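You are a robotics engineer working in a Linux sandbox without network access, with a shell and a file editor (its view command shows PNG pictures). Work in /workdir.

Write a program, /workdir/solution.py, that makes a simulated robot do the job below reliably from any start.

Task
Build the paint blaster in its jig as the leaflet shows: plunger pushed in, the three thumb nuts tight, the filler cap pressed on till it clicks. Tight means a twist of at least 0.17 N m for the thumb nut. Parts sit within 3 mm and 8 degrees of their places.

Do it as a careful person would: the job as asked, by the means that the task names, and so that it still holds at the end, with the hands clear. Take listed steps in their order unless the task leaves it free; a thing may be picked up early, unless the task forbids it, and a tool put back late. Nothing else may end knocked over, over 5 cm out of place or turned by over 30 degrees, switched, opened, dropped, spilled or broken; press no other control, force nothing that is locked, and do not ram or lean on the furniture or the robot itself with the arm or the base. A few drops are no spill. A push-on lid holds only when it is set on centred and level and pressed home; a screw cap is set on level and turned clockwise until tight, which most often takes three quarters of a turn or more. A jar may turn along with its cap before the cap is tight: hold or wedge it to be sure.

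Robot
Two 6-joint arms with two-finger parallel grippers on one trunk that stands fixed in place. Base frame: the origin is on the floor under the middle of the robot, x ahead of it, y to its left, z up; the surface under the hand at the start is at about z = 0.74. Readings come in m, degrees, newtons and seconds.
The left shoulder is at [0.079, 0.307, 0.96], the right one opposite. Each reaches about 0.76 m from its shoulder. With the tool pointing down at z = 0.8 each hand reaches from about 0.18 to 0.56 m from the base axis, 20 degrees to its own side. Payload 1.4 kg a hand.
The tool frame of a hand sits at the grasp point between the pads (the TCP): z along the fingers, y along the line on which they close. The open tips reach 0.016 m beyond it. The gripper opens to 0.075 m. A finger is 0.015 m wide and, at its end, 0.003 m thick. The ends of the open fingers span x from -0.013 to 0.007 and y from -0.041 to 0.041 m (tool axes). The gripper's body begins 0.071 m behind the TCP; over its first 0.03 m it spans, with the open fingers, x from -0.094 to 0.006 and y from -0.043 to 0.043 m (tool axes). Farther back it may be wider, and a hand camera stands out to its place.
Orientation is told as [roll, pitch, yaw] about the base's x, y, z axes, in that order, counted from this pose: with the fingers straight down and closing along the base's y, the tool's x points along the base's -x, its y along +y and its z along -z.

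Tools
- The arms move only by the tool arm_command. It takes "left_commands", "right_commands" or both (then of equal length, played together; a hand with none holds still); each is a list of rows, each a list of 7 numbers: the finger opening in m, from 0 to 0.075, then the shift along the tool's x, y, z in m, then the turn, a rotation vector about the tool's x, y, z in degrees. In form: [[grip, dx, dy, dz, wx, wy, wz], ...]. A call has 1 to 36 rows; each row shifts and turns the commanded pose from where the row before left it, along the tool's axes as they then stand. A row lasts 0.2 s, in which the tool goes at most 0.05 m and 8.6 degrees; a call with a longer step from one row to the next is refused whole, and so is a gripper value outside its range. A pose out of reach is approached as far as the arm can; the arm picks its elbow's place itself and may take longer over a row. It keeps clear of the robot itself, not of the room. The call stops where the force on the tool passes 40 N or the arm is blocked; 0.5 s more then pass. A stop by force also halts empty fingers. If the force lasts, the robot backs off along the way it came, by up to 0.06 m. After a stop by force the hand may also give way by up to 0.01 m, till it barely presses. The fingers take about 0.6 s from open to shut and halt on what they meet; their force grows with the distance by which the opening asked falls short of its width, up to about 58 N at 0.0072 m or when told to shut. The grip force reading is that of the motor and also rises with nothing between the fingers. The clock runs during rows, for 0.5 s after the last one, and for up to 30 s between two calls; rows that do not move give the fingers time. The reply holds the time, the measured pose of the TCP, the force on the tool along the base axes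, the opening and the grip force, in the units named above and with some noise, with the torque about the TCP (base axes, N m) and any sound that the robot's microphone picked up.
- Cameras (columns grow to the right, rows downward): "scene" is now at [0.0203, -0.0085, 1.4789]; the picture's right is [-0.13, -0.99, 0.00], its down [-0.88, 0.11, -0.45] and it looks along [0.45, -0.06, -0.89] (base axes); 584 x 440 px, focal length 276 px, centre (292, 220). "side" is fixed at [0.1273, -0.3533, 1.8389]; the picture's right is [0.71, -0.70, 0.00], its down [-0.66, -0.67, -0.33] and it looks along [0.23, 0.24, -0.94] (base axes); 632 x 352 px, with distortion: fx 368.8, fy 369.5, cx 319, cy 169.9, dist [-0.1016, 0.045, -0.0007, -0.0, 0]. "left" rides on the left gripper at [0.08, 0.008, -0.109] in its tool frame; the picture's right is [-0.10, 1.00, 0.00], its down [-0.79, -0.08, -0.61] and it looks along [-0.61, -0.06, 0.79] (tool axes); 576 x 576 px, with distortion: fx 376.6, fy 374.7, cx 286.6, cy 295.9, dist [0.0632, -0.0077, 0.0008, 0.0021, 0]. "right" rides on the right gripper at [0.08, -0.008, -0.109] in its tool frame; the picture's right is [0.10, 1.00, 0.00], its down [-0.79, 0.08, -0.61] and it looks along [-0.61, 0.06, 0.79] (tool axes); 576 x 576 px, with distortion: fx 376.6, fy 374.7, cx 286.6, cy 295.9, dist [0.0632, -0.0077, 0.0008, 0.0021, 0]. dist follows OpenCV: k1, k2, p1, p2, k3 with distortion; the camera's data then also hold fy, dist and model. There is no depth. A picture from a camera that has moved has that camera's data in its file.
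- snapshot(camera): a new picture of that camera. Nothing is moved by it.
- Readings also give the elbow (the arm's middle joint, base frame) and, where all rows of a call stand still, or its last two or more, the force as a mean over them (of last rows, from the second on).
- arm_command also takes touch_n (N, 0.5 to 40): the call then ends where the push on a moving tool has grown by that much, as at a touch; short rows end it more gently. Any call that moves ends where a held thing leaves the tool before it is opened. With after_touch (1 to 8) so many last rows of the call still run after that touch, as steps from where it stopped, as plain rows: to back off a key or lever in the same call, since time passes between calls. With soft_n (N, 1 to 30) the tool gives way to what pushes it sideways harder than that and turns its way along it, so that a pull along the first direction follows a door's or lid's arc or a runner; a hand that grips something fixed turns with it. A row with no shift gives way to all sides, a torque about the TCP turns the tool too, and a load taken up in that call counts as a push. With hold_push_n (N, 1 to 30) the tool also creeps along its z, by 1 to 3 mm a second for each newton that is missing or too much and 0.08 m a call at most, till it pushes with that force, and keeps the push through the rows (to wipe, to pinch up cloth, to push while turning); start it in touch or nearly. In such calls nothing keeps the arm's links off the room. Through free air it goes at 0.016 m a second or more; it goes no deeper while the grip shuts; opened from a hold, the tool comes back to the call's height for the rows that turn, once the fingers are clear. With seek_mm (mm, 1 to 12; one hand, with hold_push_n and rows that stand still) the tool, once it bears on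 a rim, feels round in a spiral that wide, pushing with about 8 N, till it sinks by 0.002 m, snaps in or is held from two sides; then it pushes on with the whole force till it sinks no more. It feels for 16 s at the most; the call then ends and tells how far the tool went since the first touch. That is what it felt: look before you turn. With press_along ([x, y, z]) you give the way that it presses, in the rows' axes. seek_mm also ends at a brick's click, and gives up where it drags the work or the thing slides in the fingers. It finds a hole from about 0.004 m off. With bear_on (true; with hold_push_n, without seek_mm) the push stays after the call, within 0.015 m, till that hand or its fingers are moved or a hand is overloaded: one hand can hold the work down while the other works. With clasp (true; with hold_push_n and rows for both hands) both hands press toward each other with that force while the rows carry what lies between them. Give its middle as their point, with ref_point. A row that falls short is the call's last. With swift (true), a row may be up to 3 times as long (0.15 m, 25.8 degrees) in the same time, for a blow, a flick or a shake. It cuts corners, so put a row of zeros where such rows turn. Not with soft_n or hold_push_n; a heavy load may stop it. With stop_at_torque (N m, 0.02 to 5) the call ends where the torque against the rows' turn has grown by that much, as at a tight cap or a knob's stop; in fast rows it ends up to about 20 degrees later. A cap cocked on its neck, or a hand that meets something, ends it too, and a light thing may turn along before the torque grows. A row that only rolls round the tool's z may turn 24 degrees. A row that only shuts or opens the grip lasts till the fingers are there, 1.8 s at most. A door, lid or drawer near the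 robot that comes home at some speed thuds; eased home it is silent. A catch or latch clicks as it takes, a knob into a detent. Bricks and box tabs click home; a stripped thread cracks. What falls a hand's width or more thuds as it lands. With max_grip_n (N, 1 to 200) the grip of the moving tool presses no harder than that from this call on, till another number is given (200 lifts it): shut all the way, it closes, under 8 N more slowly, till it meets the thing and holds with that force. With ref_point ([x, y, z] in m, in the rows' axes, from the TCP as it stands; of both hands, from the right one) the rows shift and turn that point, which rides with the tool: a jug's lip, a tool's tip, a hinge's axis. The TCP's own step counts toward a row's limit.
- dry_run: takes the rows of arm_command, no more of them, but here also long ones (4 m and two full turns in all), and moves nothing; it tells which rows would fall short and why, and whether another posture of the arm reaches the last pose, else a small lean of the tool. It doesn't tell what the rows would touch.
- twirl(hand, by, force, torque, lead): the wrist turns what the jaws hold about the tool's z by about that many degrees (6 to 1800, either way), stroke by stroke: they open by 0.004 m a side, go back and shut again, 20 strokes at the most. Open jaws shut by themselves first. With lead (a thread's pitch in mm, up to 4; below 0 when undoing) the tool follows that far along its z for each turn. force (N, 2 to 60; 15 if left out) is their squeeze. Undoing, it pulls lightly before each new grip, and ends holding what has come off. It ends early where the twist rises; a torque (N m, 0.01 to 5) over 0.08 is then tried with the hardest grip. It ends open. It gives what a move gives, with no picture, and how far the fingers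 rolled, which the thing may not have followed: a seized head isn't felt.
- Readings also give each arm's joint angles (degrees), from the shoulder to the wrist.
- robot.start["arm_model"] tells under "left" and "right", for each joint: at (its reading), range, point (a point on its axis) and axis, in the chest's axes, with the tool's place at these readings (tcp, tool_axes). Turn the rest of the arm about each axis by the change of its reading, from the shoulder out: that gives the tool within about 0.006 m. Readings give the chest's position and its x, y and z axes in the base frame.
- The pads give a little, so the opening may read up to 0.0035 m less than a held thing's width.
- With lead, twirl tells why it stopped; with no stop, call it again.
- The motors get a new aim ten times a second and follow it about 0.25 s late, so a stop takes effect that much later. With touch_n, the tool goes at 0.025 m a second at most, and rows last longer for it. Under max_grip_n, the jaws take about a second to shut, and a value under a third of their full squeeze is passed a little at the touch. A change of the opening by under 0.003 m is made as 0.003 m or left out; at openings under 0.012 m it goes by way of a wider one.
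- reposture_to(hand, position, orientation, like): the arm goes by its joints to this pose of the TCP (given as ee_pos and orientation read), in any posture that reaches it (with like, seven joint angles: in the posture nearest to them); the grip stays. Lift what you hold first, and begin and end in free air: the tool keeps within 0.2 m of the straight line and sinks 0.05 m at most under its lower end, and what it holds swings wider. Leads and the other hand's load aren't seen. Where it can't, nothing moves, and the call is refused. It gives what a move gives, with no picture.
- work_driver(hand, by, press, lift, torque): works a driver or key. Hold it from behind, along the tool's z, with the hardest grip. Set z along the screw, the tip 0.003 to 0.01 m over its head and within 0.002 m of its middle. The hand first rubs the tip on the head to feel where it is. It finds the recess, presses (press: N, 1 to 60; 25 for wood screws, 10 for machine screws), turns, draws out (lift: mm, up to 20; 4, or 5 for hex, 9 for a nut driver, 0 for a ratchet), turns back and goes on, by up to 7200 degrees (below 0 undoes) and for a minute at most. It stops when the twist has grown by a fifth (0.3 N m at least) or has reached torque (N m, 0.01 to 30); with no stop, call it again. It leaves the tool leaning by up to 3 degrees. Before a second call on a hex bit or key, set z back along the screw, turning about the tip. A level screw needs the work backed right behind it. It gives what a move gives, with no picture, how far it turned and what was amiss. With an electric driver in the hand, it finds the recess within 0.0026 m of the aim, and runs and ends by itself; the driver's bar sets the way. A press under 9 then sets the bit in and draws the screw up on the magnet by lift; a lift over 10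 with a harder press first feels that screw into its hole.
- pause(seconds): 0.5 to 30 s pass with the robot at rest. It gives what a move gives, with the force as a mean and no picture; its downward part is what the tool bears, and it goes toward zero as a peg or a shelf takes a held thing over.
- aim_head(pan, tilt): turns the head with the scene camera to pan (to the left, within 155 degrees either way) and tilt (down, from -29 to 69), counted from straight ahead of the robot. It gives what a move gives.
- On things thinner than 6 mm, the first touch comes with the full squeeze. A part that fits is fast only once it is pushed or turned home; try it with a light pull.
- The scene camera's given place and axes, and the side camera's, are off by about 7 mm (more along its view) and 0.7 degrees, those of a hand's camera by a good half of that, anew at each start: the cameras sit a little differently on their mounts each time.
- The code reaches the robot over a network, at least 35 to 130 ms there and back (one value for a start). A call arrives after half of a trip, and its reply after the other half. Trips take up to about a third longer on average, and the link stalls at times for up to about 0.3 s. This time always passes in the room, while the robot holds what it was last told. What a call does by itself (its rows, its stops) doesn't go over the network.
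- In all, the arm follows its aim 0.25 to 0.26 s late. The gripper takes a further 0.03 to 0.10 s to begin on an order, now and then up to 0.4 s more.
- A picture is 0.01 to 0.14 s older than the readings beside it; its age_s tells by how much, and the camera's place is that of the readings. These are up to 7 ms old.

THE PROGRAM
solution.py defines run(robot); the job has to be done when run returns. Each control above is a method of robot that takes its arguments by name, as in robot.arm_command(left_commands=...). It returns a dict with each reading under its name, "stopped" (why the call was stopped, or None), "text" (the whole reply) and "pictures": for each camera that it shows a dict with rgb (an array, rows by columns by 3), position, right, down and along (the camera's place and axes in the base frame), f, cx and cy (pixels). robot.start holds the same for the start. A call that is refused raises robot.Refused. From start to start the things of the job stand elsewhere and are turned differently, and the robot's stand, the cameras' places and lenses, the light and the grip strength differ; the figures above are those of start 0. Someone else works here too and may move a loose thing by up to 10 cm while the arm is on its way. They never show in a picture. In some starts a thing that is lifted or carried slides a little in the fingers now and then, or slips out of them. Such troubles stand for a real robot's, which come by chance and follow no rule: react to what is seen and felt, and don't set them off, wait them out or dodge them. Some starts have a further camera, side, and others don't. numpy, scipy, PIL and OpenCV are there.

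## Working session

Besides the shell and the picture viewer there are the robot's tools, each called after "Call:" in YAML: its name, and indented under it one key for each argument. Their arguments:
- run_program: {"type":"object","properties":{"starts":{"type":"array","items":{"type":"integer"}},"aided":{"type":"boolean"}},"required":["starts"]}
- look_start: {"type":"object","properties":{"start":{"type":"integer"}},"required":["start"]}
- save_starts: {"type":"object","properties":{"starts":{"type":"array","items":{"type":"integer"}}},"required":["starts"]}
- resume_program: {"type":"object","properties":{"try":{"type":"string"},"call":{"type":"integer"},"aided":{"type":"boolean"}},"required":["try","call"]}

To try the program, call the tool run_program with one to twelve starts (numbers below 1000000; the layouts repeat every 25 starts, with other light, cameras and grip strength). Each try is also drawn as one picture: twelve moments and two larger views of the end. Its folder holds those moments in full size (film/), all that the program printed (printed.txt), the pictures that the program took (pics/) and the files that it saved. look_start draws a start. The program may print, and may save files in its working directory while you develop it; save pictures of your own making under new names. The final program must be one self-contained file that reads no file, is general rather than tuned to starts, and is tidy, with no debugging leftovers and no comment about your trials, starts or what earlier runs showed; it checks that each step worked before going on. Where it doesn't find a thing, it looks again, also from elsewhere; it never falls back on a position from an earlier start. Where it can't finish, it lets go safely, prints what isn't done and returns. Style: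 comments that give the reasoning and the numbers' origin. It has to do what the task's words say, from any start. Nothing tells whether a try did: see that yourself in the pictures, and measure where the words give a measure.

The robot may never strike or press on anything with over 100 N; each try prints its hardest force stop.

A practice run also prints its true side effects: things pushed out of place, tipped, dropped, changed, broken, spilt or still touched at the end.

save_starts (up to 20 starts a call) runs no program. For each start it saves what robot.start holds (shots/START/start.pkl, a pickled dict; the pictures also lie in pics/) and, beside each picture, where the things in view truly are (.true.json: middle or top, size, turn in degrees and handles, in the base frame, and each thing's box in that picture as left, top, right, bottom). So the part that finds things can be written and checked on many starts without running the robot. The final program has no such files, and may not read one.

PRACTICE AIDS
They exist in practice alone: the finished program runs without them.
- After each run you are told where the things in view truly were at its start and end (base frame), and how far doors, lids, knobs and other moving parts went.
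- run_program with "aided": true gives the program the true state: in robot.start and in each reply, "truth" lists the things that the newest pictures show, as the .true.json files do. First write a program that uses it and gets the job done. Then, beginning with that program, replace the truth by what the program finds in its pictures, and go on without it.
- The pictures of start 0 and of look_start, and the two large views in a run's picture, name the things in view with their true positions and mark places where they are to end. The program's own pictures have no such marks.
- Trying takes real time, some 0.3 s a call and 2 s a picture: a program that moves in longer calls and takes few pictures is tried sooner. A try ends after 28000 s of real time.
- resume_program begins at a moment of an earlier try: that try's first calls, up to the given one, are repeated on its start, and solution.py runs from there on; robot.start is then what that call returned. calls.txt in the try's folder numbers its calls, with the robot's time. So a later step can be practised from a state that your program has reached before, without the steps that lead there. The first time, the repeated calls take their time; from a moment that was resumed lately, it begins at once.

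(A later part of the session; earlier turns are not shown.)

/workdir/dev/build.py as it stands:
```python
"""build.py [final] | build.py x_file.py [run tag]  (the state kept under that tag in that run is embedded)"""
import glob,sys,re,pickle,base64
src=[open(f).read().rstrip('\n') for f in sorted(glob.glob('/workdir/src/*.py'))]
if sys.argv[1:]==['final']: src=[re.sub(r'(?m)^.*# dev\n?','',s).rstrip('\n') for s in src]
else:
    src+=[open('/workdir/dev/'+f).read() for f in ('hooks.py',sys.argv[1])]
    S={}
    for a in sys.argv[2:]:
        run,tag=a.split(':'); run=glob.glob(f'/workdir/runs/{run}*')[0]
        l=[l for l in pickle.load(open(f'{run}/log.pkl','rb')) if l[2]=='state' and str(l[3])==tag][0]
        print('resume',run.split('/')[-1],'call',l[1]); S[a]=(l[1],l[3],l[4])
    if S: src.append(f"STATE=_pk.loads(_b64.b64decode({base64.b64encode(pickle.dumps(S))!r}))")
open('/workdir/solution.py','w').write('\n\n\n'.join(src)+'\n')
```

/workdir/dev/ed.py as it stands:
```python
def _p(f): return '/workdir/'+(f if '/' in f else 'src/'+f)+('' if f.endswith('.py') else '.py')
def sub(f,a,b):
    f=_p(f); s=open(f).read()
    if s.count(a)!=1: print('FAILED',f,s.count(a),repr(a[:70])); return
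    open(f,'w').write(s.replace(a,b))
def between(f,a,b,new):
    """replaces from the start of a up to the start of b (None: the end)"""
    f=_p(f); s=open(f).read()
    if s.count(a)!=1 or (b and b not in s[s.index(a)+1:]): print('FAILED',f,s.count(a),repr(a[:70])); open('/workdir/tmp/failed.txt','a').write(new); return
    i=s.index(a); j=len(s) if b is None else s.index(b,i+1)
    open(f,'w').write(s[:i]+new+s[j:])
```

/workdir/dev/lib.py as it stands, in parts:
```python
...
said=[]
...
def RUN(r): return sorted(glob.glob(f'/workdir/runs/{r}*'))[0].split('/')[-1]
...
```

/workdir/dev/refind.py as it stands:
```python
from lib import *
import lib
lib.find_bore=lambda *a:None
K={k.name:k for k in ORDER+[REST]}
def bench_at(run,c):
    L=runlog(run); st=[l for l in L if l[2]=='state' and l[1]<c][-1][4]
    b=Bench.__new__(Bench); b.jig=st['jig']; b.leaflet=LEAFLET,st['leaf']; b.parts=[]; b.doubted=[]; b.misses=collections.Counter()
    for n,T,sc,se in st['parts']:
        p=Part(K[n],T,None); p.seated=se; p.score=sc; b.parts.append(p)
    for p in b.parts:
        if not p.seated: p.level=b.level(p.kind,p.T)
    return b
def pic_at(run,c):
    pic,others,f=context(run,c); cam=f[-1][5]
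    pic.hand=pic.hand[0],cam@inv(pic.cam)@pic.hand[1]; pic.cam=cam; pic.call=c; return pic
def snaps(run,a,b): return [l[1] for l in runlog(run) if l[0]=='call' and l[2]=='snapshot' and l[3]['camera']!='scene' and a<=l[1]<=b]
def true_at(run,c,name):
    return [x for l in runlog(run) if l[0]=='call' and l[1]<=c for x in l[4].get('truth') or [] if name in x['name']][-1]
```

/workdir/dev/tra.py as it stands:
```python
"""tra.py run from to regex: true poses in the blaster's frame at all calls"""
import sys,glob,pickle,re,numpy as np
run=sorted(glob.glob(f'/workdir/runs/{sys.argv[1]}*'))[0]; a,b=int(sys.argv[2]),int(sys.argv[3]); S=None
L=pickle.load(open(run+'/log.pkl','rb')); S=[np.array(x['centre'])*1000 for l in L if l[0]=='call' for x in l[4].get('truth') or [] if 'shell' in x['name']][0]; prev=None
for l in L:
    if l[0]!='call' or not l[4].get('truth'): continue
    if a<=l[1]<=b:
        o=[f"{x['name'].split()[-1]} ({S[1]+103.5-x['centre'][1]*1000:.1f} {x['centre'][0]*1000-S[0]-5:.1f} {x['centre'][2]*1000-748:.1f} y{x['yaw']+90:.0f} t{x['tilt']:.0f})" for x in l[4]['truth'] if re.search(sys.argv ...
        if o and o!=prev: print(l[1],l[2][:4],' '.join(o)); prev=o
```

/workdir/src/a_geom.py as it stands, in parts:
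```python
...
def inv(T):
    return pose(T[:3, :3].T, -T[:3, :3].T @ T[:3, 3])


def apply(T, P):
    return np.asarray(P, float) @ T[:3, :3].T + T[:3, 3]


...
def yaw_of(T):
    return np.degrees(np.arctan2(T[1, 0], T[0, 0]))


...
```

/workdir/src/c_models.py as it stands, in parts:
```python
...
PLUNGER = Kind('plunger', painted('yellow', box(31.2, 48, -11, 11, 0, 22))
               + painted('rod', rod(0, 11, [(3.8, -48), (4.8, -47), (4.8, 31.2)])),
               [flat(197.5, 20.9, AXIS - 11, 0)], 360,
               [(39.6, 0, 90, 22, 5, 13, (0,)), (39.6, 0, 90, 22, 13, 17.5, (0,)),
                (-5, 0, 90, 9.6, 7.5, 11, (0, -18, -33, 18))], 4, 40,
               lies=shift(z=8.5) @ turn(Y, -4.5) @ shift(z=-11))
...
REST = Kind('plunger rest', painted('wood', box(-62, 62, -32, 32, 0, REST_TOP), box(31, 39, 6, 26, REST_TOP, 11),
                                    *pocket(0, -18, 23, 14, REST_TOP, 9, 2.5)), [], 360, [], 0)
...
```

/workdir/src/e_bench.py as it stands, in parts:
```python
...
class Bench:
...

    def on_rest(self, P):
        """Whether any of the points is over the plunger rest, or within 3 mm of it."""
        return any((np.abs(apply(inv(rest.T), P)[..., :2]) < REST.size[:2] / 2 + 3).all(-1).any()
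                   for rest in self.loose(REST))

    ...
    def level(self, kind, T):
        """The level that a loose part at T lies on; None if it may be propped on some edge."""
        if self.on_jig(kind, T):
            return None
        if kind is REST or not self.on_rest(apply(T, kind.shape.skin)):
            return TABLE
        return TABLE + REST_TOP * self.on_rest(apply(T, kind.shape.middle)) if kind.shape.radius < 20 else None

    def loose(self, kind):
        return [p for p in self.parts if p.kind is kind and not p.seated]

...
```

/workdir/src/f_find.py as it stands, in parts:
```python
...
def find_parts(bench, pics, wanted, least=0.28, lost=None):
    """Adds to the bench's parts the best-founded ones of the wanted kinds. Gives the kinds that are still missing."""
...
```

```bash
cd /workdir/dev; ./R <<'E'
from ed import *
sub('e_bench','''    def on_rest(self, P):
        """Whether any of the points is over the plunger rest, or within 3 mm of it."""
        return any((np.abs(apply(inv(rest.T), P)[..., :2]) < REST.size[:2] / 2 + 3).all(-1).any()''','''    def on_rest(self, P, margin=9):
        """Whether any of the points is over the plunger rest, which is known to that many mm."""
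        return any((np.abs(apply(inv(rest.T), P)[..., :2]) < REST.size[:2] / 2 + margin).all(-1).any()''')
sub('e_bench',"self.on_rest(apply(T, kind.shape.middle)) if","self.on_rest(apply(T, kind.shape.middle), 3) if")
E
./R <<'E'
from refind import *
for run,groups in (('031_start152',[(158,164),(171,177)]),('031_start153',[(153,158),(163,169)])):
  run=RUN(run)
  for a,z in groups:
    cs=snaps(run,a,z)
    b=bench_at(run,cs[0]); b.parts=[p for p in b.parts if p.kind is not PLUNGER]
    pics=[pic_at(run,c) for c in cs]
    said.clear(); find_parts(b,pics,[PLUNGER],0.42); print(cs,said, [(p.level,round(yaw_of(p.T))) for p in b.loose(PLUNGER)])
E
W=200 ./P 031_start154 380 520 'AGAIN|PLAN|FOUND|nudge|take|held|down|ring|off|REDO|STUCK' | grep -A40 "PLAN cover" | cut -c1-150 | head -60; python tra.py 031_start154 400 480 cover | cut -c1-100
```

```text
[162, 164] [('FOUND', [('plunger', [611.0, 370.0, 763.0], np.float64(0.36), False), ('plunger', [617.0, 371.0, 753.0], np.float64(0.36), False)], 'MISSING', ['plunger'])] []
[175, 177] [('FOUND', [('plunger', [614.0, 450.0, 747.0], np.float64(0.44), False), ('plunger', [613.0, 450.0, 750.0], np.float64(0.47), True)], 'MISSING', [])] [(None, -95)]
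[156, 158] [('FOUND', [('plunger', [699.0, 442.0, 748.0], np.float64(0.58), True)], 'MISSING', [])] [(740.0, 91)]
[167, 169] [('FOUND', [('plunger', [700.0, 439.0, 748.0], np.float64(0.59), True)], 'MISSING', [])] [(740.0, 91)]
402 PLAN cover left 10 15 True
404 take cover 22 0.63 [2.6 0.5 -1.1 0.7 -0.8 0.2]
406 take cover 0 0.61 [0.3 0.1 -1.2 0.5 -0.8 -0.2]
411 held 0.49 [0.9 -0.9 -1.1 -0.4 0.1 -0.2] 0.59 [0.2 -0.6 -1.9 -0.2 0.7 -0.2] 15.40 True
413 held 0.53 [0 0 0 -0.1 0.1 0] 0.57 [0 0 0 0.1 0.5 -0] 15.40 True
415 held 0.52 [0 0.1 0.1 -0.1 0.1 -0] 0.57 [0 0 0 0.1 0.5 -0.1] 15.40 False
415 off [-0.2 -0.3 -0.7 -0.1 0.1 -0.1]
416 down [1.8 0.6 12.2 0.2 -0.4 -0.2] [ 6.1 -4.  -1.7]
417 down [0.9 0 2 -0.1 -0.5 -0.2] [ 3.2 -1.4 -2.2]
427 PLAN thumb nut right 0 23.40 False
429 take thumb nut 22 0.72 [-0.9 -1.2 0.9 0 -0.1 1.7]
431 take thumb nut 0 0.67 [0.4 -0.2 1.1 0.1 0 -0.7]
436 held 0.51 [-0.6 0 0.6 0 0 -0.1] 0.52 [0 0 1.5 0 -0.3 -0.1] 23.60 True
438 held 0.37 [0.9 0.1 -0.6 0 0 -0.1] 0.39 [-0.1 0 -1.5 0 -1.4 -0.1] 23.40 True
442 PLAN thumb nut left 10 23.40 True
445 take thumb nut 22 0.66 [0.9 0.2 1.5 0.1 0 1.7]
447 take thumb nut 0 0.62 [0 0.2 1.8 -0.1 -0.1 1.8]
452 held 0.44 [-3 -0.2 1.5 0 0 0.2] 0.42 [-2.4 -0.1 1.6 0 1.5 0.2] 23.80 True
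454 held 0.50 [0.6 0 -0.6 0 0 0] 0.51 [0.1 0 -0.8 0 -0.7 -0] 23.40 True
456 held 0.30 [0.8 0 -0.9 0 0 0] 0.36 [-0.5 0 -1.8 0 -1.4 -0] 23.40 True
456 off [0.2 0.3 2.9 0.1 -0.2 -0]
457 down [1.9 -0.9 5.8 -0.2 -0.4 0] [ 1.1 -0.8  0.5]
458 down [1.9 -1.3 5 -0.3 -0.6 -0.2] [-1.9  0.4  1.5]
459 ring [3.5, 5, 6.5, 8] [-1 1.3 0.8 0.2 0.4 -0.2] [ 1.2 -1.7 -0.8]
496 REDO plunger right 20 9
514 PLAN thumb nut right 0 23.40 True
516 take thumb nut 22 0.73 [-2.7 -3.4 1.1 0 0.2 -1.8]
518 take thumb nut 0 0.71 [-0.2 1.2 1 0 0.2 -0.4]
400 snap cover (-141.5 -12.0 6.0 y30 t0)
410 arm_ cover (-141.5 -15.0 34.0 y30 t0)
412 arm_ cover (99.5 -4.0 65.0 y0 t1)
414 arm_ cover (101.5 -5.0 46.0 y0 t1)
416 arm_ cover (101.5 -4.0 42.0 y0 t0)
417 arm_ cover (101.5 -5.0 32.0 y0 t0)
418 arm_ cover (102.5 -4.0 31.0 y0 t0)
459 arm_ cover (102.5 -5.0 31.0 y0 t0)
462 arm_ cover (102.5 -4.0 31.0 y0 t0)
463 arm_ cover (101.5 -5.0 31.0 y0 t0)
464 arm_ cover (102.5 -5.0 31.0 y0 t0)
465 arm_ cover (102.5 -5.0 31.0 y-1 t0)
466 arm_ cover (102.5 -5.0 31.0 y0 t0)
467 arm_ cover (101.5 -4.0 31.0 y0 t0)
468 arm_ cover (103.5 -4.0 31.0 y0 t0)
469 arm_ cover (102.5 -5.0 31.0 y-1 t0)
470 arm_ cover (102.5 -5.0 31.0 y0 t0)
471 arm_ cover (102.5 -4.0 31.0 y0 t0)
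472 arm_ cover (102.5 -5.0 31.0 y0 t0)
473 arm_ cover (101.5 -4.0 31.0 y0 t0)
475 arm_ cover (102.5 -5.0 31.0 y0 t0)
476 arm_ cover (101.5 -5.0 31.0 y0 t0)
477 arm_ cover (101.5 -4.0 31.0 y0 t0)
478 arm_ cover (102.5 -4.0 31.0 y0 t0)
```

```bash
cd /workdir/dev; W=200 ./P 031_start154 0 2000 'AGAIN|PLAN cover'; W=200 ./P 031_start154 340 402 | cut -c1-150 | grep -A60 "PLAN cover"; python tra.py 031_start154 360 402 cover | cut -c1-100
```

```text
366 PLAN cover left 10 15 True
391 AGAIN cover the cover does not go down in its place
402 PLAN cover left 10 15 True
366 PLAN cover left 10 15 True
368 take cover 22 0.64 [1.6 3.5 -0.8 0.4 -0.6 -0.1]
370 take cover 0 0.56 [-0.5 -0.4 -0.2 0.8 -0.4 0.1]
371 touched 0.48
372 at [-0.9 1.6 0.1 -0.4 0.1 -0]
373 width 15.40 15
375 held 0.49 [0.4 -0.8 -0.9 -0.2 0.1 -0.4] 0.58 [-0.4 -0.6 -1.8 -0.1 0.6 -0.4] 15.40 False
377 held 0.55 [0 -0.1 -0.1 0 0.1 0] 0.58 [-0.2 -0.1 -0.4 0.1 0.4 0] 15.40 False
379 held 0.50 [0.2 -0.1 -0.2 -0.2 0.1 0.1] 0.58 [0 -0.1 -0.3 -0.1 1 -0] 15.40 False
379 off [0.8 -1.3 -1.6 -0.1 -0.1 -0.2]
380 down [1 -0.1 13.4 0.1 -0.3 0.1] [-1.8  2.   0.3]
381 down [0.6 0.5 12.1 0.1 -0.4 -0] [ 3.7 -3.9  0.7]
382 ring [3.5, 5, 6.5, 8] [0.5 0.2 11.7 0.2 0 -0.2] [-4.2  2.9  0. ]
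383 down [0.5 1.2 11.2 0.5 -0.3 -0.2] [ 0.5 -0.8  2.1]
384 ring [5, 6.5, 8] [0.7 1.4 11.9 0.1 -0.2 -0.3] [ 2.3 -1.8  2.1]
385 down [1.1 1.7 12.2 0.3 -0.2 -0.4] [ 4.  -2.7  1.9]
386 ring [6.5, 8] [-0.2 0.9 12.3 0.1 0 -0.2] [ 0.8 -0.4  0.7]
387 down [0.5 0.7 11.6 0.2 -0.2 -0.2] [ 1.7 -0.8  2. ]
388 ring [8] [0.7 0.3 11.6 0 -0.3 -0.3] [ 0.9 -1.2  2.4]
389 down [0.6 0.4 11.1 0.3 -0.4 0] [ 2.1 -1.8  2.6]
390 ring [] [1.1 0.6 11.7 -0.1 -0.4 -0.5] [ 0.1 -0.9  1.4]
391 down [0.6 0.5 11.3 -0.1 -0.4 -0.3] [-2.7  1.8  1.1]
391 AGAIN cover the cover does not go down in its place
394 held 0.50 [0.4 -0.1 -0.3 -0.3 0.1 0.3] 0.59 [0.1 -0.1 -0.5 -0.1 1.1 0.2] 15.40 True
395 laid [-2.8 -1.8 1.5 -0.7 0.5 -0.2] [-1.6  0.1  1.4]
402 FOUND [('cover', [407, 264, 753], (0.66), True)] MISSING []
402 PLAN cover left 10 15 True
360 arm_ cover (-224.5 -82.0 6.0 y-1 t0)
373 arm_ cover (-224.5 -80.0 6.0 y0 t0)
374 arm_ cover (-223.5 -81.0 32.0 y-1 t0)
376 arm_ cover (100.5 -6.0 68.0 y0 t2)
378 arm_ cover (100.5 -5.0 45.0 y0 t0)
380 arm_ cover (101.5 -4.0 43.0 y0 t0)
381 arm_ cover (102.5 -4.0 42.0 y0 t0)
382 arm_ cover (101.5 -4.0 41.0 y0 t0)
384 arm_ cover (102.5 -4.0 41.0 y0 t0)
386 arm_ cover (101.5 -4.0 41.0 y0 t0)
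388 arm_ cover (101.5 -5.0 41.0 y0 t0)
390 arm_ cover (101.5 -4.0 41.0 y0 t0)
392 arm_ cover (101.5 -5.0 75.0 y0 t0)
393 arm_ cover (-142.5 -12.0 24.0 y30 t0)
395 arm_ cover (-141.5 -13.0 7.0 y30 t1)
396 arm_ cover (-141.5 -12.0 8.0 y30 t1)
397 arm_ cover (-141.5 -12.0 6.0 y30 t0)
```

```bash
cd /workdir; cat src/a_geom.py src/d_arm.py
```

```text
import collections
import contextlib
import functools
import itertools

import cv2
import numpy as np
from scipy.spatial.transform import Rotation

# ---------------------------------------------------------------------------------------------
# Geometry. All lengths are in mm and all poses are 4 x 4 matrices; only Arm talks in metres.
# ---------------------------------------------------------------------------------------------
X, Y, Z = np.eye(3)


def unit(v):
    v = np.asarray(v, float)
    return v / np.maximum(np.linalg.norm(v, axis=-1, keepdims=True), 1e-12)


def rot(v):
    """Rotation matrix of a rotation vector in radians."""
    return cv2.Rodrigues(np.array(v, float))[0]


def rotvec(R):
    return Rotation.from_matrix(R[:3, :3]).as_rotvec()


def pose(R=None, p=(0, 0, 0)):
    T = np.eye(4)
    T[:3, 3] = p
    if R is not None:
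        T[:3, :3] = R
    return T


def shift(x=0.0, y=0.0, z=0.0):
    return pose(None, (x, y, z))


def turn(axis, degrees):
    return pose(rot(unit(axis) * np.radians(degrees)))


def flat(x, y, z, yaw):
    return shift(x, y, z) @ turn(Z, yaw)


def inv(T):
    return pose(T[:3, :3].T, -T[:3, :3].T @ T[:3, 3])


def apply(T, P):
    return np.asarray(P, float) @ T[:3, :3].T + T[:3, 3]


def twist(v):
    """The pose of a small motion: a shift in mm, then a rotation vector in radians."""
    return pose(rot(v[3:]), v[:3])


def untwist(T):
    return np.r_[T[:3, 3], rotvec(T)]


def yaw_of(T):
    return np.degrees(np.arctan2(T[1, 0], T[0, 0]))


def tilt_of(T):
    return np.degrees(np.arccos(np.clip(T[2, 2], -1, 1)))


def wrap(degrees, period=360.0):
    return (degrees + period / 2) % period - period / 2


def gap(A, B):
    """Distance in mm and angle in degrees between two poses."""
    d = untwist(inv(A) @ B)
    return np.linalg.norm(d[:3]), np.degrees(np.linalg.norm(d[3:]))


def square_up(R):
    u, _, vt = np.linalg.svd(np.array(R, float))
    return u @ vt


# A solid is convex and given as a stack of rings of points: an array (rings, corners, 3).
def prism(outline, z0, z1):
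    o = np.array(outline, float)
    return np.array([np.c_[o, np.full(len(o), z)] for z in (z0, z1)])


def box(x0, x1, y0, y1, z0, z1):
    return prism([(x0, y0), (x1, y0), (x1, y1), (x0, y1)], z0, z1)


def lathe(x, y, profile, n=16, phase=0.0):
    """Round solid about a vertical axis; the profile lists (radius, height)."""
    a = (np.arange(n) + phase) * 2 * np.pi / n
    return np.array([np.c_[x + r * np.cos(a), y + r * np.sin(a), np.full(n, z)] for r, z in profile])


def post(x, y, r, z0, z1, n=16):
    return lathe(x, y, [(r, z0), (r, z1)], n)


def along_x(solid):
    """Lay a solid down, so that its z becomes x (and its x, y become y, z)."""
    return solid[..., [2, 0, 1]]


def inset(outline, d):
    o = np.array(outline, float)
    t = unit(np.roll(o, -1, 0) - o)
    n = np.c_[-t[:, 1], t[:, 0]]
    m = np.roll(n, 1, 0)
    return o + d * (n + m) / (1 + (n * m).sum(1))[:, None]


def walls(outline, thick, z0, z1, notches=()):
    """Walls inside an anticlockwise outline. A notch is (side, axis, from, to, sill height)."""
    o, i = np.array(outline, float), inset(outline, thick)
    out = []
    for k in range(len(o)):
        k1 = (k + 1) % len(o)
        a, b = o[k], i[k]
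        for _, axis, c0, c1, sill in [n for n in notches if n[0] == k]:
            for c, top in ((c0, z1), (c1, sill)):
                a1, b1 = a.copy(), b.copy()
                a1[axis] = b1[axis] = c
                out.append(prism([a, a1, b1, b], z0, top))
                a, b = a1, b1
        out.append(prism([a, o[k1], i[k1], b], z0, z1))
    return out


def pocket(x, y, dx, dy, z0, z1, thick, yaw=0.0):
    """Low walls round an opening of dx by dy with its middle at x, y."""
    a, b = dx / 2 + thick, dy / 2 + thick
    return [apply(flat(x, y, 0, yaw), s) for s in walls([(-a, -b), (a, -b), (a, b), (-a, b)], thick, z0, z1)]
# ---------------------------------------------------------------------------------------------
# The arms. Link lengths and joint ranges are those of robot.start['arm_model']; both arms are
# alike once the joints are counted the same way round.
# ---------------------------------------------------------------------------------------------
UPPER, FORE, BEND = 264.0, 252.24, 13.76      # the elbow is straight when it reads BEND degrees
FLIP = pose(np.diag([-1.0, 1.0, -1.0]))       # the tool's axes when the fingers point straight down
WRIST_TO_TOOL = shift(-44, 0, -166.3) @ FLIP
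# The joints keep 5 degrees off their stops, and the elbow 22 off the straight, where it loses control.
LOWEST, HIGHEST = np.array([(-110, -83, 36, -83, -83, -113), (110, 113, 170, 83, 83, 113)], float)
GRACE = np.array([4, 4, 8, 4, 4, 4])          # how far beyond these a joint is ever sent
WIDE = 75.0         # the widest opening
CRUISE = TABLE + 72     # the studs end 52 above the table; hand and load travel 20 higher
# What the readings don't know: joint offsets (degrees), the place of the arm's foot (mm), the
# camera's seat (mm, radians) and the play in the gears (degrees), which is new after every move.
ERROR_SPREAD = np.r_[[3.0] * 6, [12.0] * 3, spread_of(4.5, 0.45), [0.16] * 6]
# Measured by pressing on the board: the joints' stiffness in N m a radian, and their friction in degrees.
STIFFNESS = np.array([80, 80, 80, 10, 10, 10])
FRICTION = (0.3, 0.48, 0.25, 0.35, 0.28, 0.28)
OFFSETS, FOOT, SEAT, PLAY = slice(0, 6), slice(6, 9), slice(9, 15), slice(15, 21)


    """This attempt came to nothing, but another may do better."""


class Replan(Again):
    """The part is there, but doesn't lie as the plan had it."""


def forward(q):
    """The tool's pose, seen from the arm's foot, for six joint angles in degrees."""
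    return (turn(Z, q[0]) @ shift(20) @ turn(Y, q[1]) @ shift(z=UPPER) @ turn(Y, q[2] - 90) @ shift(245, 0, 60)
            @ turn(Y, q[3] - 90) @ shift(z=-74) @ turn(X, q[4]) @ turn(Z, q[5]) @ WRIST_TO_TOOL)


def inverse(T):
    """The joint angles for one pose or many, elbow up. Out of reach, the elbow comes out bent backward."""
    x, y, z = np.moveaxis(T @ inv(WRIST_TO_TOOL), (-2, -1), (0, 1))[:3]
    swing = np.arctan2(y[3], x[3])
    x, y = x * np.cos(swing) + y * np.sin(swing), y * np.cos(swing) - x * np.sin(swing)
    pitch = np.arctan2(x[2], z[2])
    out, up = x[3] + 74 * np.sin(pitch) - 20, z[3] + 74 * np.cos(pitch)
    c = (out ** 2 + up ** 2 - UPPER ** 2 - FORE ** 2) / (2 * UPPER * FORE)
    elbow = np.arccos(np.clip(c, -1, 1)) + np.minimum(1 - c, 0)
    lean = np.arctan2(out, up) - np.arctan2(FORE * np.sin(elbow), UPPER + FORE * np.cos(elbow))
    q = np.stack([swing, lean, elbow, pitch - lean - elbow, -np.arcsin(y[2]), np.arctan2(y[0], y[1])], -1)
    return np.degrees(q) + (0, 0, BEND, 180 - BEND, 0, 0)


def within_reach(q):
    """The joint angles cut back to their ranges. As the elbow is bent, the hand keeps its direction."""
    bend = max(LOWEST[2] - GRACE[2] - q[2], 0) * np.array([0, -FORE, UPPER + FORE, -UPPER, 0, 0]) / (UPPER + FORE)
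    return np.clip(q + bend, LOWEST - GRACE, HIGHEST + GRACE)


def eased(poses, mm, degrees):
    """Poses along a path, at most that far apart, which start and end slowly."""
    steps = np.array([untwist(inv(A) @ B) for A, B in zip(poses, poses[1:])])
    length = np.maximum(np.linalg.norm(steps[:, :3], axis=1) / mm,
                        np.degrees(np.linalg.norm(steps[:, 3:], axis=1)) / degrees) + 1e-6
    rows = np.arange(np.ceil(length.sum() + min(length.sum(), 2)))
    speed = np.minimum(np.minimum(rows, rows[::-1]) + 1, 2.5)
    at = np.interp(np.cumsum(speed) / speed.sum() * length.sum(), np.r_[0, np.cumsum(length)], np.arange(len(poses)))
    index = np.minimum(at.astype(int), len(steps) - 1)
    return [poses[i] @ twist(steps[i] * (s - i)) for i, s in zip(index, at)]


def slopes_of(predict, errors):
    back, probes = inv(predict(errors)), np.diag(ERROR_SPREAD * 1e-4)
    return np.array([untwist(back @ predict(errors + e)) for e in probes]).T / probes.diagonal()


def tool_at(p, yaw, lean=0.0, roll=0.0):
    """The tool at p with its camera behind it as seen along yaw, and the fingers leaning forward."""
    return flat(*p, yaw) @ turn(Y, -lean) @ turn(X, roll) @ FLIP


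class Arm:
    """One arm with its camera. It takes and gives true poses in the world, and learns its own errors."""

    def __init__(self, robot, name):
        self.robot, self.name = robot, name
        self.side = 1 if name == 'left' else -1
        self.foot = np.array(robot.start['chest position']) * 1000 + (60, 300 * self.side, 0)
        self.errors, self.doubt = np.zeros(len(ERROR_SPREAD)), np.diag(ERROR_SPREAD ** 2)
        self.opening, self.heard = WIDE, ''
        # The part in the fingers, the grasp on it, and its pose in the tool frame.
        self.load = self.grasp = self.held = None
        self.take(robot.start)
        # Rows count from the commanded pose, which the robot doesn't tell. It is estimated along with the friction.
        self.aim, self.friction, self.lag_doubt = self.read, np.array(FRICTION), np.diag([0] * 6 + [0.1 ** 2] * 6)
        self.doubt_aim(0.5)
        self.told_seat = inv(self.read) @ Picture(robot.start['pictures'][name]).told

    def take(self, reply):
        turned = Rotation.from_euler('xyz', reply[self.name + '_orientation'], degrees=True).as_matrix()
        self.read = pose(turned, np.array(reply[self.name + '_ee_pos']) * 1000) @ FLIP
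        self.width = reply[self.name + '_gripper_width'] * 1000
        self.force, self.moment = (np.array(reply[self.name + key]) for key in ('_force', '_moment'))
        self.heard += str(reply.get('heard') or '')

    def placed(self, read, errors):
        q = inverse(shift(*-self.foot) @ read) + errors[OFFSETS] + errors[PLAY]
        return shift(*self.foot + errors[FOOT]) @ forward(q)

    @property
    def tool(self):
        return self.placed(self.read, self.errors)

    @property
    def holding(self):
        return self.load is not None and self.width > self.grasp.width - 6

    def seat(self, errors=None):
        """The camera's pose in the tool frame."""
        return self.told_seat @ twist((self.errors if errors is None else errors)[SEAT])

    def joints(self, T):
        """What the joints read when the tool truly is at T."""
        return inverse(shift(*-self.foot - self.errors[FOOT]) @ T) - self.errors[OFFSETS] - self.errors[PLAY]

    def slack(self, T):
        """Degrees that the joints have to spare at T; below zero it is out of reach."""
        q = self.joints(T)
        return np.minimum(q - LOWEST, HIGHEST - q).min(-1)

    def camera(self, errors):
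        return self.placed(self.read, errors) @ self.seat(errors)

    def bearing(self, p):
        return np.degrees(np.arctan2(p[1] - self.foot[1], p[0] - self.foot[0]))

    def facing(self, swing, out, z, lean=0.0):
        """The tool that far out from the foot, with its wrist straight."""
        return tool_at(apply(flat(*self.foot[:2], z, swing), (out, 0, 0)), swing, lean)

    def spread(self, predict):
        """The standard deviations of a pose that `predict` tells from the errors."""
        H = slopes_of(predict, self.errors)
        return np.sqrt((H @ self.doubt @ H.T).diagonal())

    def learn(self, predict, seen, cover, limit=np.inf):
        """Iterated Kalman step: such a pose was seen, with that covariance.

        Gives False, and learns nothing, if it is over `limit` standard deviations from what was expected.
        """
        x = self.errors
        for _ in range(3):
            H = slopes_of(predict, x)
            weight = np.linalg.inv(H @ self.doubt @ H.T + cover)
            news = untwist(inv(predict(x)) @ seen) + H @ (x - self.errors)
            x = self.errors + self.doubt @ H.T @ weight @ news
        if news @ weight @ news > limit ** 2:
            return False
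        self.errors, self.doubt = x, self.doubt - self.doubt @ H.T @ weight @ H @ self.doubt
        return True

    def touched(self, z):
        """Learns from the finger tips resting lightly on that level."""
        tips = np.array([(x, y * self.width, 16) for x in (-11, 7) for y in (-0.5, 0.5)])
        tip = shift(*tips[apply(self.tool, tips)[:, 2].argmin()])
        # The tips are felt about half a mm before they are seen to touch.
        seen = shift(*(self.tool @ tip)[:2, 3], z + 0.5)
        say('touched', (self.tool @ tip)[2, 3] - z - 0.5)  # dev
        self.learn(lambda e: shift(*(self.placed(self.read, e) @ tip)[:3, 3]), seen, np.diag([1e4, 1e4, 0.3 ** 2, 1, 1, 1]))

    def loosen(self, share):
        """After a move, that share of the play is unknown again."""
        keep = np.ones(len(self.errors))
        keep[PLAY] = np.sqrt(1 - share)
        self.errors = self.errors * keep
        self.doubt = self.doubt * np.outer(keep, keep) + np.diag((1 - keep ** 2) * ERROR_SPREAD ** 2)

    def doubt_aim(self, degrees):
        """Adds that doubt in each joint to the commanded pose. Gives its twist about the foot for a degree of each."""
        q = self.joints(self.tool)
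        slopes = np.array([untwist(forward(q + d) @ inv(forward(q))) for d in np.eye(6) * 1e-3]).T / 1e-3
        self.lag_doubt[:6, :6] += slopes @ slopes.T * degrees ** 2
        return slopes

    def learn_lag(self, miss, way):
        """Kalman step: the joints came to rest that many degrees off, having last turned that way."""
        H = np.c_[np.linalg.inv(self.doubt_aim(0.05)), -np.diag(way)]
        P = self.lag_doubt + np.diag([0] * 6 + [0.01 ** 2] * 6)
        # A joint that has hardly turned may stand anywhere in its dead band.
        gain = P @ H.T @ np.linalg.inv(H @ P @ H.T + np.diag(np.where(np.abs(way) > 0.9, 0.2, 0.35) ** 2))
        change, self.lag_doubt = gain @ np.clip(miss, -1.5, 1.5), P - gain @ H @ P
        self.aim = shift(*self.foot) @ twist(change[:6]) @ shift(*-self.foot) @ self.aim
        self.friction = np.maximum(self.friction + change[6:], 0.02)

    def send(self, aims, **options):
        """Commands these (joint angles, opening) pairs, one a row."""
        aims = [(shift(*self.foot) @ forward(within_reach(q)), opening) for q, opening in aims]
        while aims:
            rows = []
            while aims and len(rows) < 36:
                # A step beyond the robot's limits of 50 mm and 8.6 degrees (thrice that if swift) is split.
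                step, self.opening = untwist(inv(self.aim) @ aims[0][0]), float(np.clip(aims[0][1], 0, WIDE))
                size = max(np.linalg.norm(step[:3]) / 49, np.degrees(np.linalg.norm(step[3:])) / 8.5)
                size /= 3 if options.get('swift') else 1
                step = step / np.ceil(size) if size > 1 else step
                self.aim = self.aim @ twist(step) if size > 1 else aims.pop(0)[0]
                rows.append([self.opening / 1000, *(step[:3] / 1000).tolist(), *np.degrees(step[3:]).tolist()])
            reply = self.robot.arm_command(**{self.name + '_commands': rows}, **options)
            self.take(reply)
            if reply['stopped'] or 'out of reach' in reply['text']:
                # The robot has cut its commanded pose back to about where the tool is.
                self.aim = self.read
                self.doubt_aim(0.5)
                raise Again(reply['stopped'] or 'the robot found a pose out of reach')

    def drive(self, legs, mm, degrees):
        """For each row along the legs: the joint angles, the way that each joint turns, and the opening."""
        start, opening = self.tool, self.opening
        rows = [(self.joints(start), np.zeros(6), opening)]
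        for leg in legs:
            if np.isscalar(leg):
                # The arm follows a quarter of a second late: a row lets it arrive before the fingers move.
                opening = leg
                rows += [rows[-1], (*rows[-1][:2], opening)]
                continue
            path = [start] + eased([start, *np.reshape(leg, (-1, 4, 4))], mm, degrees)
            angles, start = self.joints(np.array(path)), path[-1]
            steps = np.diff(angles, axis=0)
            # A joint with under 0.04 degrees to go is better left alone.
            ways = np.sign(steps) * np.minimum(np.abs(steps).sum(0) / 0.04, 1) ** 2
            rows += [(q, way, opening) for q, way in zip(angles[1:], ways)]
        return map(np.array, zip(*rows[1:]))

    def move(self, *legs, mm=42.0, degrees=7.5, free=True, push=(0, 0, 0), **options):
        """Moves through the legs, each a pose, a list of poses or an opening, and comes to rest after each.

        Friction holds each joint some tenths of a degree behind its aim, so the aim leads by that
        much; at the end it goes to the middle of the dead band, lest the joint creep. Only a move
        through free air is learned from.
        """
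        q, ways, openings = self.drive(legs, mm, degrees)
        strained = q + self.give(push, (0, 0, 10))
        aims = list(zip(strained + self.friction * ways, openings))
        length = np.abs(np.diff(np.vstack([self.joints(self.tool), q]), axis=0)).sum(0)
        self.send([*aims, aims[-1], aims[-1], (strained[-1], openings[-1])], **options)
        note('move', self.name, length, ways[-1], q[-1], self.joints(self.tool), self.friction.copy(), free and not np.any(push), mm)  # dev
        if free and not np.any(push):
            self.learn_lag(self.joints(self.tool) - within_reach(q[-1]), ways[-1])
        self.loosen(min(1.0, 0.3 + length.max() / 10))

    def give(self, force, point):
        """How far each joint's aim must lie beyond it for that force (N) at a point in the tool frame."""
        q = self.joints(self.tool)
        slopes = np.array([apply(forward(q + d), point) - apply(forward(q), point) for d in np.eye(6) * 1e-3])
        return np.degrees(np.degrees(slopes @ force) / STIFFNESS)

    def fingers(self, opening, **options):
        self.send([(inverse(shift(*-self.foot) @ self.aim), opening)] * 2, **options)

    def snapshot(self):
        pic = Picture(self.robot.snapshot(camera=self.name)['pictures'][self.name])
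        # The camera's told place is the newest reading, and with more digits.
        self.read = pic.told @ inv(self.told_seat)
        pic.cam = self.camera(self.errors)
        return pic
```

```bash
cd /workdir; cat src/g_plan.py; cd dev; python build.py final; awk 'length>120{n++} END{print n, NR}' ../solution.py; awk 'length>120{print length": "NR}' ../solution.py | sort -rn | head -50 | tr '\n' ' '; python -m pyflakes ../solution.py 2>&1 | head
```

```text
# ---------------------------------------------------------------------------------------------
# Planning grasps. Pointing down, a hand reaches only 490 mm from its foot, and parts lie up to
# 700 away; so the fingers may lean about the line on which they close, which leaves the pads flat.
# ---------------------------------------------------------------------------------------------
LEANS = (0, 10, 20, 28, 35, 41, 46, -12, -24)      # beyond 46 degrees the camera meets the table
STROKE = 48.0       # the plunger is laid into the muzzle's notch with its tip 5 mm short of the cylinder
SWING = 60.0        # the hand swings this many degrees to either side as it turns a nut


class Grasp:
    """A way to hold a part: T is the tool's pose in the part's frame, pivot the middle between the pads."""

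    def __init__(self, kind, grip, yaw, lean, along):
        self.lean = lean
        x, y, _, self.width, tips, bear, _ = grip
        T = tool_at((0, 0, 0), 0, lean)
        pad = apply(T, [(u, 0, z) for z in np.arange(16, -9, -1.0)
                        for u in np.arange(6, np.interp(-z, (-16, 8), (-4.9, -26.7)), -1.0)])
        bearing = pad[pad[:, 2] - pad[:, 2].min() < 2 * (bear - tips)]
        self.pivot = flat(x, y, tips, yaw) @ shift(along)
        self.T = self.pivot @ shift(-bearing[:, 0].mean(), 0, -pad[:, 2].min()) @ T
        self.cost = (lean / 32) ** 2 + abs(along) / 40 + 0.5 * kind.grips.index(grip) + 0.2 * (lean < 0)

    def opening(self, spare):
        return min(self.width + spare, WIDE)


@functools.cache
def grasps_of(kind):
    """The grasps in which the open fingers touch no other piece of the part, nor the camera the table."""
    grasps = [Grasp(kind, grip, yaw, lean, along) for grip in kind.grips for lean in LEANS for along in grip[6]
              for yaw in (range(0, kind.period or 1, 20) if grip[2] is None else (grip[2] - 90, grip[2] + 90))]
    return [g for g in grasps if clearance((hand_shape(round(g.opening(6))), g.T), [(kind.shape, np.eye(4))]) >= 1
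            and lowest([(hand_shape(0, 'body wrist'), g.T)]) > 10]


def alike(kind, T):
    """The poses in which a part fills the same space as at T."""
    return np.array([T @ turn(Z, a) for a in range(0, 360, kind.period or 15)])


def strain(arm, T):
    """A cost for working at each of the poses and 50 mm above it; infinite out of reach."""
    slack = np.minimum(arm.slack(T), arm.slack(shift(z=50) @ T))
    return np.where(slack < 0, np.inf, 1.5 * np.maximum(0.0, 1 - slack / 14) ** 2)


class Hold:
    """An arm with a grasp on a part at T, and how much wider than the part the fingers may open there."""

    def __init__(self, arm, grasp, T, spare, cost=0.0):
        self.arm, self.grasp, self.T, self.spare, self.cost = arm, grasp, T, spare, cost


def stations(kind):
    """The poses that a part passes in the jig, seen from its seat."""
    if kind is PLUNGER:
        return np.array([shift(STROKE), np.eye(4)])
    if kind is NUT:
        return np.array([turn(Z, a) for a in np.linspace(SWING, -SWING, 5)])
    return np.eye(4)[None]


def holds(bench, part, T, seated=False, among=None):
    """The cheapest hold on the part at T for each pair of arm and grasp that has one."""
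    kind, found = part.kind, {}
    path, turned = stations(kind) if seated else np.eye(4)[None], alike(kind, T)
    # In the jig the fingers only have to let go; on the table they need room for error.
    openings = [(0, 14 if kind is NUT else 4, 0)] if seated else [(0, 22, 4), (0.3, 14, 3), (0.7, 9, 1), (2.5, 6, 0)]
    # Leaning backward, the pads hold a nut by their very edge and slip off as it is turned.
    grasps = [g for g in grasps_of(kind) if g.lean >= 0 or not (seated and kind is NUT)]
    for arm, grasp in among or itertools.product(bench.arms, grasps):
        costs, best = strain(arm, turned[:, None] @ path @ grasp.T).max(1) + bench.misses[arm, grasp], np.inf
        for k in np.argsort(costs):
            for extra, spare, need in openings:
                if costs[k] + extra < best:
                    room = min(bench.room(arm, S, grasp.opening(spare), part) for S in turned[k] @ path @ grasp.T)
                    cost = costs[k] + extra + max(0, 3 - room) / 4
                    if room >= need and cost < best:
                        # An awkward grasp matters more in the jig than on the table.
                        best, found[arm, grasp] = cost, Hold(arm, grasp, turned[k], spare, cost + seated * grasp.cost / 2)
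    return found


def free_spots(bench, part):
    """Places on the table with room round them."""
    spots = apply(bench.jig, [(x, y, -BOARD) for x in range(-400, 621, 20) for y in range(-130, 231, 20)])
    room = np.min([-shape.depth_of(apply(inv(T), spots + (0, 0, 4)))
                   for shape, T in bench.bodies(but=part) + [bench.leaflet]], axis=0)
    return spots[room > 0.4 * part.kind.shape.radius + 26]


def staging(bench, part, takings, seatings):
    """The cheapest way to lay the part down where it can be taken for its seat: (cost, taking, laying)."""
    def various(holds):
        """The cheapest of each arm, lean and direction."""
        ranked = sorted(holds, key=lambda h: -h.cost - h.grasp.cost)
        best = {(h.arm, *np.round(h.grasp.T[:3, :3], 2).flat): h for h in ranked}
        return sorted(best.values(), key=lambda h: h.cost + h.grasp.cost)[:40]

    kind, firsts, ends = part.kind, various(takings.values()), various(seatings.values())
    if not firsts:
        return np.inf, None, None
    # The arm that seats the part may also take it in another way and turn it once more.
    if ends[0].arm is not firsts[0].arm:
        ends += various([Hold(ends[0].arm, g, None, 0, ends[0].cost + ends[0].grasp.cost + 1.5) for g in grasps_of(kind)])
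    spots = np.array([shift(*spot) for spot in free_spots(bench, part)]).reshape(-1, 1, 4, 4)
    places = spots @ np.array([turn(Z, a) for a in range(0, 360, 20)]) @ shift(*-kind.shape.middle[:2]) @ kind.lies
    lay = np.dstack([strain(h.arm, places @ inv(part.T) @ h.T @ h.grasp.T) + h.cost + h.grasp.cost / 2 for h in firsts])
    retake = np.dstack([strain(h.arm, places @ h.grasp.T) + h.cost + h.grasp.cost for h in ends])
    retake = retake if kind.period else retake.min(1, keepdims=True).repeat(places.shape[1], 1)
    # Short ways are best, and the hand is cramped within 300 mm of the robot's middle.
    way = np.linalg.norm(spots[..., :3, 3] - part.middle, axis=-1) / 1500 + np.maximum(300 - spots[..., 0, 3], 0) / 100
    costs, best = way + lay.min(2) + retake.min(2), (np.inf, None, None)
    for k in zip(*np.unravel_index(np.argsort(costs, None)[:1500], costs.shape)):
        if costs[k] >= best[0] - 0.1:
            break
        first, end = firsts[lay[k].argmin()], ends[retake[k].argmin()]
        laid = places[k] @ inv(part.T) @ first.T
        if (bench.space(part, places[k]) >= 13
                and bench.room(first.arm, laid @ first.grasp.T, first.grasp.opening(14), part) >= 4):
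            for then in holds(bench, part, places[k], among=[(end.arm, end.grasp)]).values():
                if costs[k] + then.cost / 2 < best[0]:
                    best = costs[k] + then.cost / 2, first, Hold(first.arm, first.grasp, laid, 14)
    return best


def straight(takings, seatings):
    """The cheapest way to the seat in one grasp: (cost, taking, seating)."""
    return min([(takings[key].cost + end.cost + end.grasp.cost, takings[key], end)
                for key, end in seatings.items() if key in takings], key=lambda p: p[0], default=(np.inf, None, None))


def plan(bench, part, seatings):
    """(cost, taking, setting down): straight to the part's seat, or first to a handier place on the table."""
    takings = holds(bench, part, part.T)
    best = straight(takings, seatings)
    # Laying a part down and taking it again is as much trouble as a lean of 40 degrees.
    if best[0] > min(h.cost + h.grasp.cost for h in seatings.values()) + 1.6:
        cost, first, end = staging(bench, part, takings, seatings)
        if cost + 1.5 < best[0]:
            return cost + 1.5, first, end
    return best


# ---------------------------------------------------------------------------------------------
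# A part that no hand can take is first slid over the table: pinched askew, or pulled with the
# tips of the shut fingers, which reach about 50 mm farther than any grasp.
# ---------------------------------------------------------------------------------------------
def handiness(bench, part, T):
    """About how many degrees the joints have to spare in the handiest grasp; steep ones count most."""
    grasps = grasps_of(part.kind)
    tools, costs = alike(part.kind, T)[:, None] @ np.array([g.T for g in grasps]), np.array([g.cost for g in grasps])
    cramped = max(300 - apply(T, part.kind.shape.middle)[0], 0) / 4
    return max((np.minimum(arm.slack(tools), 15) - 6 * costs).max() for arm in bench.arms) - cramped


def feasible(bench, part, tools, openings, costs):
    """The cheapest few (arm, tool pose, opening) with which a hand comes down clear of everything."""
    costs = np.array([costs + strain(arm, tools) for arm in bench.arms])
    found = []
    for a, k in zip(*np.unravel_index(np.argsort(costs, None)[:3000], costs.shape)):
        if costs[a, k] == np.inf or len(found) == 12:
            break
        hand = hand_shape(round(openings[k])), tools[k]
        if (clearance(hand, [part.body]) >= 2 and lowest([hand]) > TABLE + 1
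                and bench.room(bench.arms[a], tools[k], openings[k], part) >= 3):
            found.append((bench.arms[a], tools[k], openings[k]))
    return found


def pinches(bench, part):
    """Grasps turned about the vertical, and tilted about the pads' width with the lower finger kept up."""
    found = []
    for grasp in grasps_of(part.kind):
        for skew in (0, 20, -20, 40, -40) if part.kind.period else (0,):
            opening = min((grasp.width + 12 * abs(np.sin(np.radians(skew)))) / np.cos(np.radians(skew)) + 14, WIDE)
            for tilt in (0, 12, -12):
                G = grasp.pivot @ turn(Z, skew) @ turn(X, tilt) @ inv(grasp.pivot) @ grasp.T
                G = shift(z=max(2 - lowest([(hand_shape(round(opening), 'fingers'), G)]), 0)) @ G
                found += [(T @ G, opening, grasp.cost + abs(skew) / 30 + abs(tilt) / 12) for T in alike(part.kind, part.T)]
    return feasible(bench, part, *map(np.array, zip(*found)))


def hooks(bench, part, way):
    """The shut fingers just behind an edge that lets them push the part that way."""
    steps = np.arange(-part.kind.shape.radius - 5, part.kind.shape.radius + 5, 4)
    grid = part.middle + [(x, y, 0) for x in steps for y in steps]
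    edge = floor(grid + 6 * way, bench.bodies())
    grid[:, 2] = np.maximum(floor(grid, bench.bodies()) + 2.5, edge - 7)
    grid = grid[(edge > grid[:, 2] + 4) & (edge > floor(grid + 6 * way, bench.bodies(but=part)))]
    # A push far from the middle mostly turns the part.
    aside = np.abs((grid - part.middle) @ np.cross(Z, way)) / 8
    tools, costs = [], []
    for yaw, lean, roll in itertools.product(range(-180, 180, 30), (0, 20, 35, 46), (0, 20, -20, 35, -35, 45, -45, 54, -54)):
        T = tool_at((0, 0, 0), yaw, lean, roll)
        V = apply(T, hand_shape(0).verts)
        tip = V[V[:, 2] < V[:, 2].min() + 0.5].mean(0)
        if lowest([(hand_shape(0, 'body wrist'), T)]) > tip[2] + 6:
            for behind in (4, 9, 15):
                tools += [shift(*p) @ T for p in grid - behind * way - tip]
                costs += list(aside + behind / 10 + (np.degrees(np.arccos(-T[2, 2])) / 35) ** 2)
    return feasible(bench, part, np.array(tools), np.zeros(len(tools)), np.array(costs)) if tools else []


def plan_nudge(bench, part):
    """(arm, tool pose, opening, the motions that the part goes through) for the most helpful nudge."""
    def motions(heading, far, angle):
        way = apply(turn(Z, heading), X)
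        return [shift(*part.middle + share * far * way) @ turn(Z, share * angle) @ shift(*-part.middle)
                for share in np.linspace(0, 1, 6)[1:]]

    def gain(move):
        return handiness(bench, part, motions(*move)[-1] @ part.T) - move[1] / 50 - abs(move[2]) / 40 - now

    pinched, need, now = pinches(bench, part), min(9, bench.space(part, part.T)), handiness(bench, part, part.T)
    hooked = functools.cache(lambda heading: hooks(bench, part, apply(turn(Z, heading), X)))
    moves = [(heading, far, angle) for heading in range(0, 360, 30) for far in (0, 30, 60, 100) if far or not heading
             for angle in ((0, 25, -25, 50, -50) if pinched and part.kind.period else (0,)) if far or angle]
    for move in sorted(moves, key=gain, reverse=True):
        path = motions(*move)
        if all(bench.space(part, M @ part.T) >= need for M in path):
            for arm, T, opening in pinched or hooked(move[0]):
                if all(strain(arm, M @ T) < np.inf and bench.room(arm, M @ T, opening, part) >= 3 for M in path):
                    say('nudge', part.kind.name, move, gain(move), opening)  # dev
                    return arm, T, opening, path
    raise Again(f'the {part.kind.name} is out of reach')
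20 2254
132: 1347 127: 406 125: 2128 125: 1680 125: 1333 124: 924 124: 738 124: 488 124: 2126 123: 1666 123: 1336 123: 1306 122: 2195 122: 1591 122: 1566 122: 1399 122: 1278 121: 2213 121: 2077 121: 1403 
python3.13: No module named pyflakes
```

```bash
cd /workdir; grep -n '.\{121,\}' src/*.py | grep -v '# dev$'; python - <<'E'
import ast,re,collections
s=open('/workdir/solution.py').read(); t=ast.parse(s)
names=collections.Counter(re.findall(r'[A-Za-z_]\w*',s))
for n in ast.walk(t):
    if isinstance(n,(ast.FunctionDef,ast.ClassDef)) and names[n.name]<2: print('unused',n.name)
    if isinstance(n,ast.Assign):
        for x in ast.walk(n.targets[0]):
            if isinstance(x,ast.Name) and isinstance(x.ctx,ast.Store) and names[x.id]<2: print('unused var',x.id)
            if isinstance(x,ast.Attribute) and isinstance(x.ctx,ast.Store) and names[x.attr]<2: print('unused attr',x.attr)
for f in ast.walk(t):
    if isinstance(f,ast.FunctionDef):
        st={x.id for x in ast.walk(f) if isinstance(x,ast.Name) and isinstance(x.ctx,ast.Store)}|{a.arg for a in f.args.args}
        ld={x.id for x in ast.walk(f) if isinstance(x,ast.Name) and isinstance(x.ctx,ast.Load)}
        if st-ld-{'_','self'}: print(f.name,st-ld-{'_','self'})
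E
grep -n "fixed\|say(\|note(" solution.py
```

```text
src/b_vision.py:261:        mirror = ((np.abs((normal * unit(P)).sum(2)) < 0.3) & (np.abs(normal @ up) < 0.5) & (who == 0)).any(0) & shape.sharp[i]
src/b_vision.py:343:        self.vague = (apply(inv(F), pic.cam[:3, 3]) - apply(inv(F) @ prior, shape.middle)) * (0.3 if shape.rough else 0.015)
src/c_models.py:162:BLADE = Kind('trigger', TRIGGER.shape.items, [TRIGGER.seats[0] @ turn(Z, 2)], 360, [(3.2, -37, 27, 6, 5, 7.5, (0,))], 0, 10)
src/d_arm.py:165:        self.learn(lambda e: shift(*(self.placed(self.read, e) @ tip)[:3, 3]), seen, np.diag([1e4, 1e4, 0.3 ** 2, 1, 1, 1]))
src/f_find.py:15:    known = bench.stands + [pic.hand, *bench.furniture] + [p.body for p in bench.parts if p.score > 0.55 and not p.seated]
src/f_find.py:43:            if 0.6 * kind.size[0] < max(sides) < 1.35 * np.linalg.norm(kind.size) + 14 and min(sides) > 0.4 * kind.size[1]:
src/f_find.py:70:    around = p + kind.size[0] * 2 * np.array([(np.cos(a), np.sin(a), 0) for a in range(44)]) * np.linspace(0, 1, 44)[:, None]
src/f_find.py:73:        fits += search(pic, kind.shape, T @ shift(*-kind.patch), 7 + 0.12 * kind.size[0], turns, [pic.hand] + bench.stands,
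src/f_find.py:84:    return (REST not in (a.kind, b.kind) or a.kind is b.kind) and min(clearance(a.body, [b.body]), clearance(b.body, [a.body])) < -2
src/f_find.py:138:    hints = [(pic, *hint) for pic in pics for hint in suggestions(bench, pic, dict.fromkeys(wanted), bool(bench.doubted))]
src/f_find.py:142:        known = any(f.kind.paint == kind.paint and f.score > 0.55 and f.kind.shape.depth_of(apply(inv(f.T), [p]))[0] > -6
src/g_plan.py:81:                        best, found[arm, grasp] = cost, Hold(arm, grasp, turned[k], spare, cost + seated * grasp.cost / 2)
src/g_plan.py:106:        ends += various([Hold(ends[0].arm, g, None, 0, ends[0].cost + ends[0].grasp.cost + 1.5) for g in grasps_of(kind)])
src/g_plan.py:181:                found += [(T @ G, opening, grasp.cost + abs(skew) / 30 + abs(tilt) / 12) for T in alike(part.kind, part.T)]
src/g_plan.py:195:    for yaw, lean, roll in itertools.product(range(-180, 180, 30), (0, 20, 35, 46), (0, 20, -20, 35, -35, 45, -45, 54, -54)):
src/h_handle.py:380:        fit = Fit(pic, kind.shape, T, spread_of((3, 3, 0.3), (2, 2, 4)), 11, [pic.hand] + bench.bodies(but=part), middle)
src/h_handle.py:431:            part.T = part.T @ shift(from_side(bench, part, KNOB, PLUNGER.patch, spread_of((4, 0.5, 0.3), (8, 0.3, 0.5)))[0])
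src/h_handle.py:433:            part.T = part.T @ pose(rot(Z * from_side(bench, part, BLADE.shape, (0, 0, 0), spread_of(0.3, (0.3, 0.3, 6)))[5]))
src/i_job.py:35:            (_, first, end), part = min(((plan(bench, p, seatings), p) for p in bench.loose(kind)), key=lambda v: v[0][0])
src/i_job.py:55:    """Plunger and trigger stay free to move, and wander a little as the shell is jogged. Gives whether it sits right."""
unused tilt_of
unused run
unused attr owner
1209:        pic.fixed = self.fix(arm, pic)
1236:        fixed = arm.learn(arm.camera, self.jig @ inv(fit.T) @ pic.cam, cover, fit.length / 80)
1238:        return fixed
```

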